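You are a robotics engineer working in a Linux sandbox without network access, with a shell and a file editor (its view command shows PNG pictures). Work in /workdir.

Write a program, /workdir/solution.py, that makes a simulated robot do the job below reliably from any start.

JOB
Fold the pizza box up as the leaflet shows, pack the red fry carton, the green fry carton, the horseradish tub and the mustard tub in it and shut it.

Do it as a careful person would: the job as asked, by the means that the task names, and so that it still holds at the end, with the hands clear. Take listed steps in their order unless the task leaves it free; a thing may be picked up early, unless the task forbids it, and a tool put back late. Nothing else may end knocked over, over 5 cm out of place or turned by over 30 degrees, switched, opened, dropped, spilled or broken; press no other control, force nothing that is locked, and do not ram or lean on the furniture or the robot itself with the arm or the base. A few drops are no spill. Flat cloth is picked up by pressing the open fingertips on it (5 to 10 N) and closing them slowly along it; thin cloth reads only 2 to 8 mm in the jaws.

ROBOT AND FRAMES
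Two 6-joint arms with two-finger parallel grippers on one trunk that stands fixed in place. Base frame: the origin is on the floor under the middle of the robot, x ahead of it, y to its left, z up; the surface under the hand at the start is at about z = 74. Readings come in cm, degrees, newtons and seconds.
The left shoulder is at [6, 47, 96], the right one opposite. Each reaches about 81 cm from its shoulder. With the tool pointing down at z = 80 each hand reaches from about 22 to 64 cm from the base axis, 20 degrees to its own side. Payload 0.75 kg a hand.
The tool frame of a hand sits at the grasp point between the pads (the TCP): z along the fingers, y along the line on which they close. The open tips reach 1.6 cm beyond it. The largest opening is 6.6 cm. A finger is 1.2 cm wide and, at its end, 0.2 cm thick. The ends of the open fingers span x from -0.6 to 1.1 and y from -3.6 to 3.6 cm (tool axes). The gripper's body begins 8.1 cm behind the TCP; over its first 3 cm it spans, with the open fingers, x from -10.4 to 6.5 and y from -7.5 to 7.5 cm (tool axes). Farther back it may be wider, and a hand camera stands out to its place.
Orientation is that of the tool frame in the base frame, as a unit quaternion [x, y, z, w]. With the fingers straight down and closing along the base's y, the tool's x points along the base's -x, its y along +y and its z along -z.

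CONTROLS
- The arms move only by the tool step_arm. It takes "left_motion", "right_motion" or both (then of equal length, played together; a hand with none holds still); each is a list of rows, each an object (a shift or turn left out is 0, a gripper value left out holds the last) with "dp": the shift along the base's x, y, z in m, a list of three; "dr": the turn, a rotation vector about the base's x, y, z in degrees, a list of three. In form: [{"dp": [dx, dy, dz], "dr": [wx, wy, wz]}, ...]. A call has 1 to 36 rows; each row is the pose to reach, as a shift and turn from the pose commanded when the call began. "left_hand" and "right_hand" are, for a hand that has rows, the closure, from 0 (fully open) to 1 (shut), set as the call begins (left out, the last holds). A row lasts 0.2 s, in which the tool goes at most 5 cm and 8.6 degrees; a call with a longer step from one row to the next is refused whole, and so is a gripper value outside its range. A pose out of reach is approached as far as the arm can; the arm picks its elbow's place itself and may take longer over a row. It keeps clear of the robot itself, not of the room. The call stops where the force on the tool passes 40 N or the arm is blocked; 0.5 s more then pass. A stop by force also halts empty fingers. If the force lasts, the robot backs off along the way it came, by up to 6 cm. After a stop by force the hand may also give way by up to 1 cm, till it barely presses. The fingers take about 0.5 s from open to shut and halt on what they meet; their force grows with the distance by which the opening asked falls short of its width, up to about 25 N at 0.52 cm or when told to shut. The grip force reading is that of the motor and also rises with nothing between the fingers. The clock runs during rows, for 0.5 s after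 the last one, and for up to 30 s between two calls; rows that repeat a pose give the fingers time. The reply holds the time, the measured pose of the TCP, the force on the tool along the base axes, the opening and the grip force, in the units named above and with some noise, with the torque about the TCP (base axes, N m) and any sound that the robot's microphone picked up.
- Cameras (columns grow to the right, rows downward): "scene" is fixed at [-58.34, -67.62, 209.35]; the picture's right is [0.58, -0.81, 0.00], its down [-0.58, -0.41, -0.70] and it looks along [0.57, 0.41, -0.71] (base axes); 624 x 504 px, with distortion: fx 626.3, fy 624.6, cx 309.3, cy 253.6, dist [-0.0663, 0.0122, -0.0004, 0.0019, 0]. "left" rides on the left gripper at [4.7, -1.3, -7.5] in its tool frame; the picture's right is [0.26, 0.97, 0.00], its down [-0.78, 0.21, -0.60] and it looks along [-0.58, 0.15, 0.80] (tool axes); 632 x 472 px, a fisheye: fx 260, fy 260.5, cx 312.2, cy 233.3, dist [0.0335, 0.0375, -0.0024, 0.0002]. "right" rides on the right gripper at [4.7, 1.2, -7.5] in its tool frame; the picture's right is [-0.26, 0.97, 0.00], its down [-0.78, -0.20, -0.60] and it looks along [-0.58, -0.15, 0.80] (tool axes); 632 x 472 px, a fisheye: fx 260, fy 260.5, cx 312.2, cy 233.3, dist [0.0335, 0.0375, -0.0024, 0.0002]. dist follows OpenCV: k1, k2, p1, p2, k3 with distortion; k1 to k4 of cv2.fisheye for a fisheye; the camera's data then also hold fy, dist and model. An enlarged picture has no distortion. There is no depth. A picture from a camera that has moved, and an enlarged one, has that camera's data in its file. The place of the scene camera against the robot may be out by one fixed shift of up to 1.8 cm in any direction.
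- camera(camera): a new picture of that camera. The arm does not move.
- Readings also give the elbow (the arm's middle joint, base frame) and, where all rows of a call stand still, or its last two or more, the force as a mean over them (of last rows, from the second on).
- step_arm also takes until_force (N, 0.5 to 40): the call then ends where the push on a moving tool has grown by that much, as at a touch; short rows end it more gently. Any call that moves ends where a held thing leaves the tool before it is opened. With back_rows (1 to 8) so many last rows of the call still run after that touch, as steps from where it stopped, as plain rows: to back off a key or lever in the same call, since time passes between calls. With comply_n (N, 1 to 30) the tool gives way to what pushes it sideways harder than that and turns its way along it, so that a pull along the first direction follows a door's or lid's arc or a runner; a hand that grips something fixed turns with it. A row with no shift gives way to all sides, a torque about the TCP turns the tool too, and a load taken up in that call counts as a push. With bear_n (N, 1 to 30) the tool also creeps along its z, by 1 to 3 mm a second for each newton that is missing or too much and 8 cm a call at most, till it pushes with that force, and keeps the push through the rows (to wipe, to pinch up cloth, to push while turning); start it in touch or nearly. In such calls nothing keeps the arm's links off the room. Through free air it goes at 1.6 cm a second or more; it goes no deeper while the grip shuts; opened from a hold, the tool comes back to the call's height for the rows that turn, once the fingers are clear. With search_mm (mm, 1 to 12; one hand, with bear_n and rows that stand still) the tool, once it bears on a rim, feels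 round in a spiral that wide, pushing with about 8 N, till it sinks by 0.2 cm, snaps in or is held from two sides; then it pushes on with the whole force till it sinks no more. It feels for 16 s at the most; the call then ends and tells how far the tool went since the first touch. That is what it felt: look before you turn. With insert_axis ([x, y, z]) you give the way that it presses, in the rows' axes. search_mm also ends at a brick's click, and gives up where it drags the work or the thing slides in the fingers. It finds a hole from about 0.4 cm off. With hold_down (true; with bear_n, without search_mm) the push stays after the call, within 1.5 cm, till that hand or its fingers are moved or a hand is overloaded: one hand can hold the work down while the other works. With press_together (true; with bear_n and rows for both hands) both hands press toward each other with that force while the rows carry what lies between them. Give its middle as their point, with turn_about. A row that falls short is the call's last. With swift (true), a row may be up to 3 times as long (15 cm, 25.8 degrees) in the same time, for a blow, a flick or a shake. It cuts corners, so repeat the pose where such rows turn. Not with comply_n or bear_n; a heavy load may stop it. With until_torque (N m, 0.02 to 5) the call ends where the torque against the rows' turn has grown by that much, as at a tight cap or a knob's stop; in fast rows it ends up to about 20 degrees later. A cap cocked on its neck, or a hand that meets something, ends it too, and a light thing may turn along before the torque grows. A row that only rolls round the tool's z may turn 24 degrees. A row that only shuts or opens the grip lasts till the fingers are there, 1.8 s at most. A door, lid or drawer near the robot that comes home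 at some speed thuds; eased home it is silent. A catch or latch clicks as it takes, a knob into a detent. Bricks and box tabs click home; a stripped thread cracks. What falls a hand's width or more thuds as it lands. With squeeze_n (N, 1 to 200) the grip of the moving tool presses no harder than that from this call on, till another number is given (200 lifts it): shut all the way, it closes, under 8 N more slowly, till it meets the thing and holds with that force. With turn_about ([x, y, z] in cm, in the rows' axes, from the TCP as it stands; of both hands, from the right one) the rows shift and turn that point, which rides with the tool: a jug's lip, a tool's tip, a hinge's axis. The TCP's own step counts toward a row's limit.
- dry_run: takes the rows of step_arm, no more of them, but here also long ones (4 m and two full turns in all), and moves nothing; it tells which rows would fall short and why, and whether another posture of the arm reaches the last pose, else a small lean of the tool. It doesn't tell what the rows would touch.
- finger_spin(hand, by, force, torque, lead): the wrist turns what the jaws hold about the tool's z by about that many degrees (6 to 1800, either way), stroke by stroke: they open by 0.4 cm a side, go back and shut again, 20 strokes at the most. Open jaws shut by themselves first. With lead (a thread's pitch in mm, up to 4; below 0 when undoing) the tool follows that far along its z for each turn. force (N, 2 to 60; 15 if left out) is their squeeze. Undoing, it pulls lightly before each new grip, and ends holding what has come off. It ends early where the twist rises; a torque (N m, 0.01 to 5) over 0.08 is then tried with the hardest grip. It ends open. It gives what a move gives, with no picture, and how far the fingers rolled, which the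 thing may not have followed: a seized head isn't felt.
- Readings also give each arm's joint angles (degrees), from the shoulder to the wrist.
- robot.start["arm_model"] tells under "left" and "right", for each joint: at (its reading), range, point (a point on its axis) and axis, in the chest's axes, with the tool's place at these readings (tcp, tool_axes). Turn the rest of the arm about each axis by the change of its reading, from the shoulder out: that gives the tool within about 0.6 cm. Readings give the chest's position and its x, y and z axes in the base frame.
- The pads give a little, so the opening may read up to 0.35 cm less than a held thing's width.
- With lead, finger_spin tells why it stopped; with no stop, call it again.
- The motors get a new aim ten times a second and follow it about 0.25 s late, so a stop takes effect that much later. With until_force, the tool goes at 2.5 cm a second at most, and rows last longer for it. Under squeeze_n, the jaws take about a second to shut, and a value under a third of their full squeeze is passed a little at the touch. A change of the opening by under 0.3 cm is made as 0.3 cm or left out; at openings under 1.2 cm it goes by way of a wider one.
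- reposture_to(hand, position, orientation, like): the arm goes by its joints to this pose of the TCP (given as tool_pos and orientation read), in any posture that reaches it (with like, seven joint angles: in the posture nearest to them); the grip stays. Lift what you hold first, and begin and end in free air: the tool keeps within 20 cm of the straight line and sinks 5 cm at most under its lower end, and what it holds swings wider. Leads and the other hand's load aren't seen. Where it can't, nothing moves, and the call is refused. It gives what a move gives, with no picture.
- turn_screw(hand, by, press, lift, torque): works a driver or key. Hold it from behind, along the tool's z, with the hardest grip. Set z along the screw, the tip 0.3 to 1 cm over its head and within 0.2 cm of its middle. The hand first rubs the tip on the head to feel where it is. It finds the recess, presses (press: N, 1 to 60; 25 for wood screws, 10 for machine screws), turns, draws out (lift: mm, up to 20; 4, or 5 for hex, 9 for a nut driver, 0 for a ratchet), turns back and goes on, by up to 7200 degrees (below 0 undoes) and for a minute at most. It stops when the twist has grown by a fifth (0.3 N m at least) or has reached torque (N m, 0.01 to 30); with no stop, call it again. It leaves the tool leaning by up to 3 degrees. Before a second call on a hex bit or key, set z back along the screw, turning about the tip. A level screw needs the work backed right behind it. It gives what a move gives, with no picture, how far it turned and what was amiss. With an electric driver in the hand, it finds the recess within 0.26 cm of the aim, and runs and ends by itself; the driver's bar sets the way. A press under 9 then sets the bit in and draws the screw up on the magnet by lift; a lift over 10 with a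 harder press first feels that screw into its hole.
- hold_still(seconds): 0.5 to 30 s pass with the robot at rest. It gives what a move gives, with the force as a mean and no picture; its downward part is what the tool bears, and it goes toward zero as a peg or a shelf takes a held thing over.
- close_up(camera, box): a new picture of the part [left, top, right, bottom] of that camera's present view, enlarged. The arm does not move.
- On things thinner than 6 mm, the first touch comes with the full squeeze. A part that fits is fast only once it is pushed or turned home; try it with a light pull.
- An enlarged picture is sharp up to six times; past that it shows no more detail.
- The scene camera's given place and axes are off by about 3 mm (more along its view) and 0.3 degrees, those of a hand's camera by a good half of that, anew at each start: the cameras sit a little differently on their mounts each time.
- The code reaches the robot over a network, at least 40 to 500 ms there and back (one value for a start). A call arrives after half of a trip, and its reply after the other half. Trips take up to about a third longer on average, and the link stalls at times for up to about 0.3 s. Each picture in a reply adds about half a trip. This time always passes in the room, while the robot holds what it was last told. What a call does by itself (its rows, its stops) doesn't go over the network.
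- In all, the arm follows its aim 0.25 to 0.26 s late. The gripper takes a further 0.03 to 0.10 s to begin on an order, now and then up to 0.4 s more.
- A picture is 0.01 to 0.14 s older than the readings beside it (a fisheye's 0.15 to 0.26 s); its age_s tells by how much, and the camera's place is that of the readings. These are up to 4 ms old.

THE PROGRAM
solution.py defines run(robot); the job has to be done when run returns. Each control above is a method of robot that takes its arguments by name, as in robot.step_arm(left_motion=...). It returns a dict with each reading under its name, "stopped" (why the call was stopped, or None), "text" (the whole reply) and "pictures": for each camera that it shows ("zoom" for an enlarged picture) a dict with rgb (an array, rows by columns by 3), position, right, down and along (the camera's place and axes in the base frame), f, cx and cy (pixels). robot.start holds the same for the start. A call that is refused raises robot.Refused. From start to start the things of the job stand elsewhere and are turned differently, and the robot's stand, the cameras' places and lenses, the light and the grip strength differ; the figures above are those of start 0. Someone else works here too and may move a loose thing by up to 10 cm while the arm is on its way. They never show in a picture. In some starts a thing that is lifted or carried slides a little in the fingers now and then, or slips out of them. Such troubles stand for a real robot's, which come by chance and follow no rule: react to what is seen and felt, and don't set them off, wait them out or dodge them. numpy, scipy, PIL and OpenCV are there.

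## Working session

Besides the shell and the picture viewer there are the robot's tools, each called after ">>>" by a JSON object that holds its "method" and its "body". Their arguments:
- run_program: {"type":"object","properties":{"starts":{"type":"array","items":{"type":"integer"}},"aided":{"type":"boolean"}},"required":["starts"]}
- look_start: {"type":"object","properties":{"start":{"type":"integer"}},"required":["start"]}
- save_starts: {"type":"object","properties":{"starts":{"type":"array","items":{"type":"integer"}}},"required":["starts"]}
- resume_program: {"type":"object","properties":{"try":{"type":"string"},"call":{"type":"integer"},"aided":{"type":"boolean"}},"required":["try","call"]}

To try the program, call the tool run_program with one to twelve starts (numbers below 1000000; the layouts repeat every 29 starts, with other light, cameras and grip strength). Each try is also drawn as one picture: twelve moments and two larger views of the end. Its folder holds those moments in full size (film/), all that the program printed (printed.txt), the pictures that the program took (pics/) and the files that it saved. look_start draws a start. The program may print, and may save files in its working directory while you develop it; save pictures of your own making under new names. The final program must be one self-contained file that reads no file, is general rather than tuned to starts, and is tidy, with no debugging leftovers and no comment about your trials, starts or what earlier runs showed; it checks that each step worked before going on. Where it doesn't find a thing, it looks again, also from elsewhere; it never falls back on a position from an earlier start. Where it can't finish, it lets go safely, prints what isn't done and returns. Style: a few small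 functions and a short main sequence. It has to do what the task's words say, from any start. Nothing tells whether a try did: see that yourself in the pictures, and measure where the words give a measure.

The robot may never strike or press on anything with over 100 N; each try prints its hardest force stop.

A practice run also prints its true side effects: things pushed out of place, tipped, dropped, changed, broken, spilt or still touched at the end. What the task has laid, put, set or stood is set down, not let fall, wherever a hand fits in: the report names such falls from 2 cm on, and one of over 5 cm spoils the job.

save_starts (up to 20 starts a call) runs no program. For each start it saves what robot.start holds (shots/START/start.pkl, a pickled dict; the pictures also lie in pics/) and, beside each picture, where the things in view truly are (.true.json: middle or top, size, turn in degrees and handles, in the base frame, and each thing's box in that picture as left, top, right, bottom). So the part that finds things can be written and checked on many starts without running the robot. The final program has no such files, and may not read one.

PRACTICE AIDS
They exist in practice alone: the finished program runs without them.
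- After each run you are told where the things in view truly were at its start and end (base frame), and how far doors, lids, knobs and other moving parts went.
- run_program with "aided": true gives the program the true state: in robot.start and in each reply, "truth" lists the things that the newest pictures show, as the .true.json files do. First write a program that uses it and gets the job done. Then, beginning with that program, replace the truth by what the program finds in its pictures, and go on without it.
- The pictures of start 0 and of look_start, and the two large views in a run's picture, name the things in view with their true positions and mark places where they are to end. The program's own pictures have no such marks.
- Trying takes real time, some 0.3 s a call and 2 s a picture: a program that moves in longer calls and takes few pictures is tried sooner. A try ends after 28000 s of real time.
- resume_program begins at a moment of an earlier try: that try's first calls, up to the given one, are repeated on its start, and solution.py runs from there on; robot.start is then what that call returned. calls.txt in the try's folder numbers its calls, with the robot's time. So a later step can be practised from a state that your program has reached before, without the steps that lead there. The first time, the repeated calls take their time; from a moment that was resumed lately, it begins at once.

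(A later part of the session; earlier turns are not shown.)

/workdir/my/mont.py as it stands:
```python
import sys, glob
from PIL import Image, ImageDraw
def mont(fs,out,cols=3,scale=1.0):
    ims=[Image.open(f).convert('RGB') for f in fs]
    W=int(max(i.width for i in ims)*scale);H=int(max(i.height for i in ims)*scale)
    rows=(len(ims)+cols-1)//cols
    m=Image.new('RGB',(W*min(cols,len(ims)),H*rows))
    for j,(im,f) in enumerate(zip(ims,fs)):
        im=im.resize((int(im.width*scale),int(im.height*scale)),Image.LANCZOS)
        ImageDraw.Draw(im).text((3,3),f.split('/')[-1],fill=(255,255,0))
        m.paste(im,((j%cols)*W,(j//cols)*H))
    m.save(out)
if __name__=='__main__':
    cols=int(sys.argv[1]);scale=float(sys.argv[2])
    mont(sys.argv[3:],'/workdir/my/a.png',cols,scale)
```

```bash
cd /workdir; cat /tmp/feas1.txt; for s in 0 10; do echo == $s; sed -n '11,$p' runs/074_start$s/res.txt | cut -c1-150 | grep -v "^find"; done
```

```text
(38.0, 4, 168) 68/2 X_side:the left  98/2 54/6 73/1 84/4 | 76/2 78/2 74/3 X_wing:no reach  100/3 72/8 | 94/2 |
(38.0, 4, 180) 59/1 55/2 96/2 64/6 76/2 88/5 | 92/2 72/2 68/4 138/3 65/3 85/10 | 88/2 |
(38.0, 4, 192) 72/1 73/2 94/2 72/6 77/2 92/5 | 85/2 51/1 59/5 108/3 42/9 85/10 | 79/2 |
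(38.0, 7, 168) 59/2 49/2 104/2 63/6 78/1 90/4 | 85/2 71/2 66/3 X_wing:no reach  100/3 X_flap:no reach  | 81/2 |
(38.0, 7, 180) 55/1 63/2 103/2 72/6 83/2 94/5 | 84/2 63/2 59/4 135/3 64/3 77/10 | 81/2 |
(38.0, 7, 192) 78/1 72/2 101/2 79/6 76/2 98/5 | 76/2 52/2 48/4 105/3 38/9 76/10 | 72/2 |
(38.0, 10, 168) 52/2 55/1 109/2 71/6 69/1 96/4 | 76/2 62/2 56/3 X_wing:no reach  99/3 X_flap:no reach  | 73/2 |
(38.0, 10, 180) 63/1 70/2 109/2 78/6 78/2 100/5 | 79/3 53/2 48/4 132/3 63/3 67/10 | 73/2 |
(38.0, 10, 192) 70/1 63/2 107/2 85/6 68/2 103/5 | 66/2 43/2 51/4 102/3 44/9 67/10 | 63/2 |
(38.0, 13, 168) 55/2 63/1 114/2 77/6 59/1 101/4 | 65/2 51/2 Xe_lid:no room:  116/2 95/3 X_flap:no reach  | 64/2 |
(38.0, 13, 180) 70/1 65/2 115/2 84/6 69/2 105/5 | 69/3 53/2 46/4 123/3 61/3 55/10 | 63/2 |
(38.0, 13, 192) 60/1 52/2 113/2 90/6 58/2 108/5 | 54/2 42/2 36/4 98/3 54/9 55/10 | 52/2 |
(38.0, 16, 168) 63/2 63/2 119/2 83/6 67/2 105/5 | 52/2 53/3 Xe_lid:no reach  111/2 91/3 X_flap:no reach  | 52/2 |
(38.0, 16, 180) 60/1 54/2 120/2 89/6 59/2 109/5 | 58/3 52/2 Xe_lid:no reach  118/5 58/3 35/10 | 52/2 |
(38.0, 16, 192) 48/1 X_side:the left  119/1 95/6 53/0 113/6 | 61/3 47/0 35/4 93/3 47/9 50/10 | 54/2 |
(41.5, 4, 168) 58/2 X_side:no reach  91/2 38/6 64/1 75/4 | 70/2 68/2 66/4 X_wing:no reach  90/3 70/9 | 87/2 |
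(41.5, 4, 180) 65/2 45/2 91/2 51/6 67/2 80/5 | 88/3 61/2 59/5 132/2 54/6 79/10 | 80/2 |
(41.5, 4, 192) 69/2 63/2 88/2 62/6 69/2 84/5 | 79/2 46/2 47/5 99/3 47/9 78/10 | 70/2 |
(41.5, 7, 168) 53/2 X_side:no reach  97/2 50/6 70/1 82/4 | 59/2 60/2 57/4 X_wing:no reach  90/3 60/9 | 80/2 |
(41.5, 7, 180) 73/2 49/2 97/2 60/6 75/2 87/5 | 79/3 51/2 48/4 123/2 52/6 70/10 | 73/2 |
(41.5, 7, 192) 69/2 61/2 95/2 69/6 66/2 91/5 | 70/2 46/2 52/5 96/3 44/9 69/10 | 62/2 |
(41.5, 10, 168) 62/2 42/2 103/2 60/6 77/2 88/5 | 44/2 50/2 45/4 X_wing:no reach  89/3 X_flap:no reach  | 72/2 |
(41.5, 10, 180) 71/2 57/2 104/2 68/6 69/2 92/5 | 74/3 51/2 48/4 120/2 49/6 59/10 | 64/2 |
(41.5, 10, 192) 60/2 51/2 102/2 76/6 57/2 96/5 | 59/2 58/0 38/4 93/3 39/9 59/10 | 52/2 |
(41.5, 13, 168) 51/2 48/1 107/2 67/6 69/2 93/5 | 59/3 51/3 Xe_lid:no reach  134/3 86/3 X_flap:no reach  | 62/2 |
(41.5, 13, 180) 62/2 55/2 109/2 74/6 60/2 97/5 | 63/3 50/2 Xe_lid:no reach  116/5 44/6 52/10 | 53/2 |
(41.5, 13, 192) 49/2 53/1 108/1 81/6 43/1 101/4 | 45/2 47/0 40/4 89/3 X_wing:no reach  46/10 | 55/2 |
(41.5, 16, 168) 56/2 54/2 112/2 73/6 58/2 97/5 | 44/3 49/2 Xe_lid:no reach  129/3 84/3 X_flap:no reach  | 50/2 |
(41.5, 16, 180) 50/2 X_side:the left  114/1 80/6 48/2 102/5 | 50/3 46/1 Xe_lid:no reach  112/5 57/6 37/10 | 38/2 |
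(41.5, 16, 192) 56/1 X_side:the left  Xd_ear:no room:  86/6 Xfront:no room:  106/3 | 53/3 Xh_ear:no room:  Xe_lid:no reach  84/3 X_wing:no reach  48/10 | 41/2 |
== 0
transfer green fry carton (0, 0, 0, 1) 3 3.4499999999999886
   true [43.9, -28.6, 75.2]  in box [-21.56  37.44   0.  ] off [-0.2  0.2  0. ] 
[32 82s] gripped 5.17 | 44.7 14.6 74.1 149.0 
[33 85s] over 5.17 | 44.7 14.6 74.1 149.0 
   true [55.8, -28.4, 75.2]  in box [-31.66  31.14   0.  ] off [-0.1  0.2  0. ] 
[39 93s] set down True | 44.7 14.6 74.1 149.0 
room horseradish tub [46.6 41.4] [46.6 45.4]
transfer horseradish tub (60, 0, 0, 1) 3 2.7004789499440633
   true [46.6, 41.4, 75.3]  in box [ 12.17 -23.95   0.  ] off [ 0. -0.  0.] 
[46 107s] gripped 4.64 | 44.7 14.6 74.1 149.0 
[47 111s] over 4.64 | 44.7 14.6 74.1 149.0 
   true [46.3, 45.4, 75.3]  in box [ 14.49 -27.22   0.  ] off [0.1 0.  0. ] 
[53 120s] set down True | 44.7 14.6 74.1 149.0 
room red fry carton [ 31.7 -28.6] [  5.7 -18.6]
transfer red fry carton (0, 180, 0, -1) 10 1.6064209762312887
   true [31.7, -28.6, 75.2]  in box [-11.11  43.73   0.  ] off [-0.   0.2  0. ] 
[59 133s] gripped 5.1 | 44.7 14.6 74.1 149.0 
[61 143s] over 5.1 | 44.7 14.6 74.1 149.0 
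TEXT right hand out of reach, approached as far as the arm can: row 2 (row 2: the arm would meet the robot's body; short by 1.1 cm and 0.0 degrees)
   true [5.8, -18.6, 84.5]  in box [16.24 48.49  9.3 ] off [-0.9 -0.6  0. ] 
[66 150s] set down True | 44.7 14.6 74.1 149.0 
room mustard tub [33.9 41.5] [33.9 45.5]
transfer mustard tub (0, 0, 0, 1) 3 3.4499999999999886
   true [33.9, 41.5, 75.3]  in box [ 23.11 -17.5    0.  ] off [-0. -0.  0.] 
[73 163s] gripped 4.62 | 44.7 14.6 74.1 149.0 
[74 164s] over 4.62 | 44.7 14.6 74.1 149.0 
   true [33.8, 45.6, 75.3]  in box [ 25.31 -20.96   0.  ] off [0.1 0.1 0. ] 
[80 173s] set down True | 44.7 14.6 74.1 149.0 
slide left (0, 40, 0, -1)
[92 194s] dragged | 40.7 13.0 74.1 152.0 
slide left (0, 60, 0, -1)
[104 210s] dragged | 39.9 13.2 74.1 152.0 
slide left (0, 80, 0, -1)
[116 226s] dragged | 39.4 13.1 74.1 153.0 
slide left (0, 80, 0, -1)
[128 242s] dragged | 39.2 13.2 74.1 153.0 
ERROR Failed('the box does not slide') [('run', 1412), ('fold_base', 1376), ('drag', 891)]
== 10
slide right (0, 220, 30, -1)
   true [64.3, -25.5, 75.2]  in box [-27.77  29.86   0.  ] off [ 0.2  0.4 -1. ] 
   true [58.6, -25.5, 75.2]  in box [-22.1   30.46   0.  ] off [ 0.3  0.4 -1. ] 
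room mustard tub [61.9 28. ] [59.9 28. ]
slide left (0, 180, 30, -1)
   true [61.9, 28.0, 75.3]  in box [-19.79 -23.1    0.  ] off [-0.2  0.2  0. ] 
   true [60.1, 27.8, 75.3]  in box [-18.03 -22.71   0.  ] off [0.2 0.2 0. ] 
room red fry carton [ 46.9 -33.6] [ 46.9 -37.6]
transfer red fry carton (0, 0, 0, 1) 3 2.3459745874353137
   true [46.9, -33.6, 75.2]  in box [-11.32  39.73   0.  ] off [ 0.4  0.2 -1. ] 
[54 108s] gripped 5.04 | 39.8 7.1 74.1 174.0 
[55 109s] over 5.04 | 39.8 7.1 74.1 174.0 
   true [47.4, -37.7, 75.2]  in box [-12.24  43.76   0.  ] off [0.3 0.3 0. ] 
[60 116s] set down True | 39.8 7.1 74.1 174.0 
room horseradish tub [37.9 39.4] [37.9 45.4]
transfer horseradish tub (0, 0, 0, 1) 3 3.4499999999999886
   true [37.9, 39.4, 75.3]  in box [  5.27 -31.92   0.  ] off [-0. -0.  0.] 
[66 128s] gripped 4.65 | 39.8 7.1 74.1 174.0 
[67 130s] over 4.65 | 39.8 7.1 74.1 174.0 
   true [37.8, 45.1, 75.3]  in box [  5.96 -37.58   0.  ] off [0.1 0.1 0. ] 
[73 137s] set down True | 39.8 7.1 74.1 174.0 
slide left (0, 20, 0, -1)
[85 154s] dragged | 38.7 12.4 74.1 176.0 
slide left (0, 20, 0, -1)
[98 167s] dragged | 38.2 13.1 74.1 176.0 
slide left (0, 20, 0, -1)
[110 179s] dragged | 38.2 13.1 74.1 176.0 
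slide left (0, 20, 0, -1)
[123 192s] dragged | 38.3 13.0 74.1 176.0 
ERROR Failed('the box does not slide') [('run', 1412), ('fold_base', 1376), ('drag', 891)]
```

```bash
cd /workdir; for s in 1 2; do echo == $s; sed -n '/dragged/,$p' runs/074_start$s/res.txt | cut -c1-130 | grep -v "^find"; done; tail -qn1 runs/074_start[49]/res.txt; grep -h "true" runs/074_start[1249]/res.txt | grep -v "stale" | sed 's/.*off//' | tr '\n' ' '
```

```text
== 1
[74 149s] dragged | 38.9 12.7 74.1 -179.0 
-- 75 raise_side ('side', 1)
hold (75, 35, 1)
panel ('side', 1) (-3, 1, 0)
[86 175s] taken 5.8 | 38.9 12.7 74.1 -179.0 
[93 186s] pried True | 39.1 12.7 74.1 -180.0  S+=19
[97 196s] top [-8.  5. 13.] [ 3.    0.   -6.71] | 39.2 12.7 74.1 180.0  S+=148 FE+=-33 BE+=-33
[102 216s] DONE raise_side ('side', 1) | 39.2 12.6 74.1 180.0  S+=91 FE+=-28 BE+=-28
-- 102 raise_side ('side', -1)
hold (105, 35, 1)
panel ('side', -1) (7, 1, 5)
[115 240s] taken 6.08 | 39.2 12.6 74.1 180.0 
[121 249s] pried False | 39.1 12.7 74.1 -179.0  S-=5
[129 262s] taken 5.92 | 39.1 12.7 74.1 -179.0 
[136 274s] pried True | 38.8 12.8 74.1 -178.0  S-=21
[145 289s] top [ 3.  2. 14.] [ -3.    -0.1  -14.02] | 38.4 13.2 74.1 -175.0  S-=145 FE-=-23 BE-=-23
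[150 310s] DONE raise_side ('side', -1) | 38.4 13.2 74.1 -175.0  S-=88 FE-=-15 BE-=-15
-- 150 fold_ear ('front ear', 1)
[166 346s] DONE fold_ear ('front ear', 1) | 38.4 13.2 74.1 -175.0  FE+=90
-- 166 fold_ear ('front ear', -1)
[181 381s] DONE fold_ear ('front ear', -1) | 38.5 13.2 74.1 -175.0  FE-=90
-- 181 raise_front front
hold (90, 35, 1)
sweep (1, 0)
[194 401s] taken 6.04 | 38.4 13.1 74.1 -175.0 
[201 413s] pried True | 38.5 13.1 74.1 -175.0  inner=14
[204 423s] sweep [ 1. -1.  7.] | 38.5 13.1 74.1 -175.0  front=89 top=76 inner=32
[208 427s] DONE raise_front front | 38.5 13.1 74.1 -175.0  front=48 top=40 inner=16
-- 208 roll_front inner
[216 441s] closed 2.44 [ 6. -8. -1.] | 38.5 13.1 74.1 -175.0  front=89 top=96 inner=64 S-=90
[217 442s] squeezed 1.92 [-8.  9.  5.] | 38.5 13.1 74.1 -175.0  top=80 inner=86
[218 444s] squeezed 0.84 [ 4. -0. -2.] | 38.6 13.0 74.1 -176.0  top=70 inner=110
TEXT heard: click, click
[219 446s] pushed 16 0.88 [-1.  1. 26.] | 38.6 13.0 74.1 -176.0  top=81 inner=100
[224 452s] DONE roll_front inner | 38.6 13.0 74.1 -176.0 
slide left (0, 0, 0, -1)
[237 472s] dragged | 37.7 13.1 74.1 -175.0 
slide left (0, 180, 0, 1)
[249 485s] dragged | 37.7 13.1 74.1 -175.0 
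slide left (0, 180, 0, 1)
[259 496s] dragged | 37.6 13.2 74.1 -175.0 
slide left (0, 180, 0, 1)
[271 510s] dragged | 37.7 13.0 74.2 -175.0 
ERROR Failed('the box does not slide') [('run', 1413), ('fold_lid', 1388), ('drag', 891)]
== 2
[80 156s] dragged | 38.5 13.7 74.1 -180.0 
-- 81 raise_side ('side', 1)
hold (75, 35, 1)
panel ('side', 1) (-3, 1, 0)
[93 181s] taken 5.95 | 38.5 13.7 74.1 -180.0 
[99 189s] pried False | 38.6 13.6 74.1 -180.0  S+=13
[108 204s] top [-5. -0. 13.] [  3.     0.   -12.87] | 39.5 13.2 74.1 177.0  S+=151 FE+=-43 BE+=-43
[113 224s] DONE raise_side ('side', 1) | 39.5 13.2 74.1 177.0  S+=92 FE+=-29 BE+=-29
-- 113 raise_side ('side', -1)
hold (105, 35, 1)
panel ('side', -1) (7, 1, 5)
[126 247s] taken 5.71 | 39.5 13.2 74.1 177.0 
[132 256s] pried False | 39.5 13.2 74.1 177.0  S-=2
[140 268s] taken 6.02 | 39.5 13.3 74.1 177.0 
[147 279s] pried True | 39.2 13.5 74.1 179.0  S-=19
[155 292s] top [ 4. -0. 13.] [ -3.     0.05 -10.16] | 38.6 14.0 74.1 -178.0  S-=144 FE-=-19 BE-=-19
[160 312s] DONE raise_side ('side', -1) | 38.6 14.0 74.1 -178.0  S-=88 FE-=-13 BE-=-13
-- 160 fold_ear ('front ear', 1)
[176 347s] DONE fold_ear ('front ear', 1) | 38.7 14.0 74.1 -178.0  FE+=89
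-- 176 fold_ear ('front ear', -1)
[191 380s] DONE fold_ear ('front ear', -1) | 38.6 14.0 74.1 -178.0  FE-=89
-- 191 raise_front front
hold (90, 35, 1)
sweep (1, 0)
[203 397s] taken 5.95 | 38.6 14.0 74.1 -178.0 
STOP stopped in row 10 (left hand): the force on the tool passed its limit at 40 N (the readings are from after the
hold (90, 35, 1)
[214 410s] pried False | 38.7 14.0 74.1 -178.0 
[223 421s] taken 6.07 | 38.7 14.0 74.1 -178.0 
[230 432s] pried True | 38.7 14.0 74.1 -178.0  inner=14
[234 443s] sweep [-1.  0.  7.] | 38.7 14.0 74.1 -178.0  front=90 top=75 inner=33
[238 447s] DONE raise_front front | 38.7 14.0 74.1 -178.0  front=49 top=39 inner=16
-- 238 roll_front inner
[248 461s] closed 2.52 [ 1. -4.  3.] | 38.7 14.0 74.1 -178.0  front=89 top=97 inner=63 S-=90
[249 463s] squeezed 0.84 [-12.  13.  12.] | 38.8 13.9 74.1 -178.0  top=70 inner=111 S-=88
TEXT heard: click, click
[250 465s] pushed 16 0.91 [ 0. -0. 20.] | 38.8 13.9 74.1 -178.0  top=80 inner=101
[255 470s] DONE roll_front inner | 38.8 13.9 74.1 -178.0 
slide left (0, 0, 0, -1)
[268 488s] dragged | 37.9 13.0 74.1 -178.0 
hold (240, 15, 1)
-- 273 push_ear ('back ear', 1)
ear (240, 20, -1)
[282 515s] ear top | 37.9 13.0 74.1 -178.0  S+=90 BE+=172
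[286 519s] DONE push_ear ('back ear', 1) | 37.9 13.0 74.1 -178.0  BE+=100
-- 286 push_ear ('back ear', -1)
ear (270, 40, -1)
[294 534s] ear top | 38.0 12.9 74.1 -178.0  BE-=155
[298 538s] DONE push_ear ('back ear', -1) | 38.0 12.9 74.1 -178.0  BE-=90
-- 298 raise_lid back
lid pry (0, -1, 0)
[306 551s] taken 5.74 | 38.0 12.9 74.1 -178.0 
[313 562s] pried True | 38.0 13.0 74.1 -178.0  flap=23
lid sweep (-1, -10)
  no truth for back
  no truth for lid
[323 590s] DONE raise_lid back | 38.1 12.9 74.1 -178.0  back=90
hold (240, 15, 1)
-- 328 fold_wing ('wing', 1)
bend ('wing', 1) (1, 10, 4.6)
[336 608s] pinched 0.19 | 38.0 13.0 74.1 -178.0  back=34
[337 616s] rolled 0.22 [-5. -5.  1.] | 38.1 13.0 74.1 -178.0  back=38 lid=-8 flap=-16 W+=127
[342 622s] bent | 38.1 13.0 74.1 -178.0  back=35 lid=-4 flap=3 W+=71
crimp ('wing', 1) (-1, 15)
[352 640s] shut 0.6 [-2.  0.  2.] | 38.4 13.1 74.1 -176.0  back=45 lid=-6 W+=172
[356 644s] DONE fold_wing ('wing', 1) | 38.4 13.1 74.1 -176.0  back=37 W+=99
-- 356 fold_wing ('wing', -1)
bend ('wing', -1) (1, 10, -4.6)
[364 656s] pinched 0.19 | 38.4 13.1 74.1 -176.0  back=39 lid=-2
[365 663s] rolled 0.19 [10.  3. -2.] | 38.4 13.1 74.1 -176.0  back=37 lid=-0 flap=-18 W-=126
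[370 670s] bent | 38.4 13.1 74.1 -176.0  lid=-6 flap=3 W-=70
crimp ('wing', -1) (-1, 25)
[381 690s] shut 0.0 [-9. -4.  0.] | 38.4 13.1 74.1 -176.0  back=48 lid=1
[385 694s] NOT DONE fold_wing ('wing', -1) | 38.4 13.1 74.1 -176.0  back=36
crimp ('wing', -1) (-1, 25)
[396 710s] shut 0.0 [-4. -2.  2.] | 38.4 13.1 74.1 -176.0  back=46
[400 713s] NOT DONE fold_wing ('wing', -1) | 38.4 13.1 74.1 -176.0  back=36
crimp ('wing', -1) (-1, 25)
[412 730s] shut 0.0 [-8. -4.  3.] | 38.4 13.1 74.1 -176.0  back=47
[416 734s] NOT DONE fold_wing ('wing', -1) | 38.4 13.1 74.1 -176.0  back=36
ERROR Failed("('wing', -1) did not come right") [('run', 1413), ('fold_lid', 1396), ('ensure', 1515), ('ensure', 1357)]
ERROR Failed('the box does not slide') [('run', 1412), ('fold_base', 1376), ('drag', 891)]
ERROR Failed('the box does not slide') [('run', 1412), ('fold_base', 1376), ('drag', 891)]
 [0.  0.2 1. ]   [-1.  -0.5  0. ]   [-0.1  0.3  0. ]   [-0.4  0.   0. ]   [-0.6 -0.   0. ]   [-0.3  0.1  0. ]   [-0.2  0.   1. ]   [-0.2 -0.1  0. ]   [0. 0. 0.]   [-0.1  0.2  0. ]   [ 0.4  0.  -2. ]   [-0.1  0.2  1. ]   [0. 0. 0.]   [-0.1 -0.3  0. ]   [0.2 0.3 1. ]   [ 0.  -0.2  1. ]   [ 0.1 -0.2  1. ]   [0.2 0.  0. ]   [  1.1  -3.  -84. ]   [-0.2  0.   0. ]   [-0.3  0.1  0. ]   [-0.6  0.1  1. ]   [-0.2 -0.3  0. ]   [ 0.  -0.1  0. ]   [-0.2 -0.4  0. ]   [0.  0.4 0. ]   [-0.1  0.4  0. ]   [-0. -0.  0.]   [0.  0.1 0. ]   [ 0.   0.1 -1. ]   [-0.2  0.3  0. ]   [-0.1 -0.2  0. ]   [0.1 0.  0. ]   [-0.2  0.  -2. ]   [-0.1  0.1  0. ]   [0. 0. 1.]   [ 0.1 -0.1  0. ]   None   [-0.  0.  0.]  
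```

```bash
cd /workdir; awk '$1>=370 && $1<=386' runs/074_start2/log.txt | cut -c1-20,75-190; awk '$1>=342 && $1<=354' runs/074_start2/log.txt | cut -c1-20,75-190; grep -h "crimp" runs/06*/res.txt runs/05*/res.txt | sort | uniq -c | tail; python3 my/mont.py 3 0.8 $(ls runs/074_start2/pics/*png | tail -14 | head -6)
```

```text
370 670.0 l [39.14   29.] w6.6 | r [ 50.36 -13.75  92.19] e[ 0.3 -0.2  0.1 -0.   0.3 -0.6] F[12.  5. -3.] w2.47 | 
371 676.3 l [39.19   29.] w6.6 | r [ 52.95 -17.55  87.95] e[ 0.3 -0.   0.5 -0.1 -0.6 -0.3] F[2. 1. 3.] w5.18 | 
374 677.8 l [39.19   28.] w6.6 | r [ 52.96 -17.64  87.76] e[ 0.3 -0.1  0.3 -0.1 -0.5 -0.4] F[2. 1. 2.] w5.18 | 
375 678.9 l [39.19   28.] w6.6 | r [ 52.5  -17.34  87.52] e[-0.2  0.2  0.1  0.1  0.1  0.3] F[1. 0. 2.] w5.18 | 
376 679.9 l [39.19   28.] w6.6 | r [ 52.82 -17.55  87.4 ] e[ 0.1 -0.1 -0.1  0.2 -0.2 -0. ] F[-6. -1.  2.] w5.18 | 
377 682.2 l [39.19   28.] w6.6 | r [49.78 -9.93 87.91] e[-0.4  0.1 -0.8 -0.3  1.  -0.2] F[ 0. -1. -5.] w5.18 | 
378 683.5 l [39.19   28.] w6.6 | r [ 49.15 -10.19  88.06] e[ 0.  -0.2 -0.7 -0.2  0.7 -0.7] F[16.  5. -5.] w4.68 | 
379 684.7 l [39.19   28.] w6.6 | r [ 47.32 -10.09  88.26] e[-0.2  0.  -0.6 -0.3  0.9 -0.2] F[15.  6. -4.] w4.2 | 
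380 686.0 l [39.19   28.] w6.6 | r [ 45.38 -10.16  88.39] e[-0.3  0.1 -0.4 -0.4  0.5 -0.1] F[14.  6. -5.] w3.79 | 
381 690.2 l [39.19   28.] w6.6 | r [ 45.35 -10.73  87.91] e[-0.3  0.2  0.  -0.1  0.2  0. ] F[-9. -4.  0.] w0.0 | 
382 692.3 l [39.19   28.] w6.6 | r [ 51.16 -15.57  90.31] e[ 0.1  0.1  0.2  0.1  0.3 -0.5] F[-17.  -4.   1.] w6.6 | 
385 693.9 l [39.19   29.] w6.6 | r [ 51.16 -15.57  90.36] e[ 0.1  0.1  0.2  0.1  0.4 -0.5] F[-16.  -4.   2.] w6.6 | 
386 695.8 l [39.19   28.] w6.6 | r [ 52.77 -17.73  87.1 ] e[ 0.1  0.1  0.2 -0.   0.  -0.2] F[1. 0. 2.] w6.6 | 
342 622.4 l [38.85   30.] w6.58 | r [ 29.29 -15.55  91.  ] e[-0.   0.3  0.   0.1  0.1 -0.1] F[ 5.  5. -4.] w2.47 | 
343 627.4 l [38.85   31.] w6.58 | r [ 28.63 -19.02  88.07] e[ 0.2  0.1 -0.1 -0.2 -0.1 -0.2] F[2. 2. 4.] w5.18 | 
346 629.0 l [38.85   29.] w6.58 | r [ 28.63 -19.02  88.07] e[ 0.2  0.1 -0.1 -0.2 -0.1 -0.2] F[2. 2. 4.] w5.18 | 
347 630.0 l [38.85   30.] w6.58 | r [ 28.44 -19.16  88.26] e[ 0.  -0.1  0.1  0.3 -0.1  0.1] F[ 3.  3. -5.] w5.18 | 
348 632.3 l [38.85   29.] w6.58 | r [ 29.2  -11.61  88.66] e[-0.2 -0.1 -0.2 -0.4  0.5  0.1] F[-1. -2. -7.] w5.18 | 
349 633.5 l [38.85   30.] w6.58 | r [ 30.22 -11.4   88.75] e[-0.3  0.1 -0.2 -0.3  0.3  0.5] F[-2. -1. -6.] w4.7 | 
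350 634.7 l [38.9    29.] w6.58 | r [ 31.6  -11.18  88.66] e[-0.6  0.3 -0.2 -0.4  0.3  1. ] F[-9. -4.  4.] w4.22 | 
351 636.0 l [39.03   28.] w6.58 | r [ 32.97 -10.85  88.65] e[-1.1  0.6 -0.1 -0.5  0.4  1.7] F[-14.  -7.   4.] w3.62 | 
352 640.4 l [39.2    27.] w6.58 | r [ 33.79 -12.24  87.14] e[-0.4 -0.1 -0.6 -0.7  1.3 -0.1] F[-2.  0.  2.] w0.6 | 
353 642.7 l [39.2    28.] w6.58 | r [ 30.11 -17.36  90.32] e[-0.1  0.1 -0.1 -0.3  0.4 -0. ] F[ 4.  5. -4.] w6.6 | 
      1 [40 504s] crimped | 37.5 14.1 74.1 179.0 
      1 [55 510s] crimped | 37.8 14.4 74.1 -178.0 
      1 [84 486s] crimped | 36.9 6.6 74.1 -180.0 
      3 crimp ('wing', -1) (-1, 25)
      1 crimp ('wing', -1) (-1, 35) 148.88704425457536 5.791463762234313
      1 crimp ('wing', -1) (-1, 5) 101.17569157084188 6.796293107275466
      1 crimp ('wing', 1) (-1, 15)
      1 crimp ('wing', 1) (-1, 25) 149.96162095025014 5.749531325977948
      1 crimp ('wing', 1) (1, 15) 101.24065173315319 6.796452472802855
      1 crimp flap (1, 90)
```

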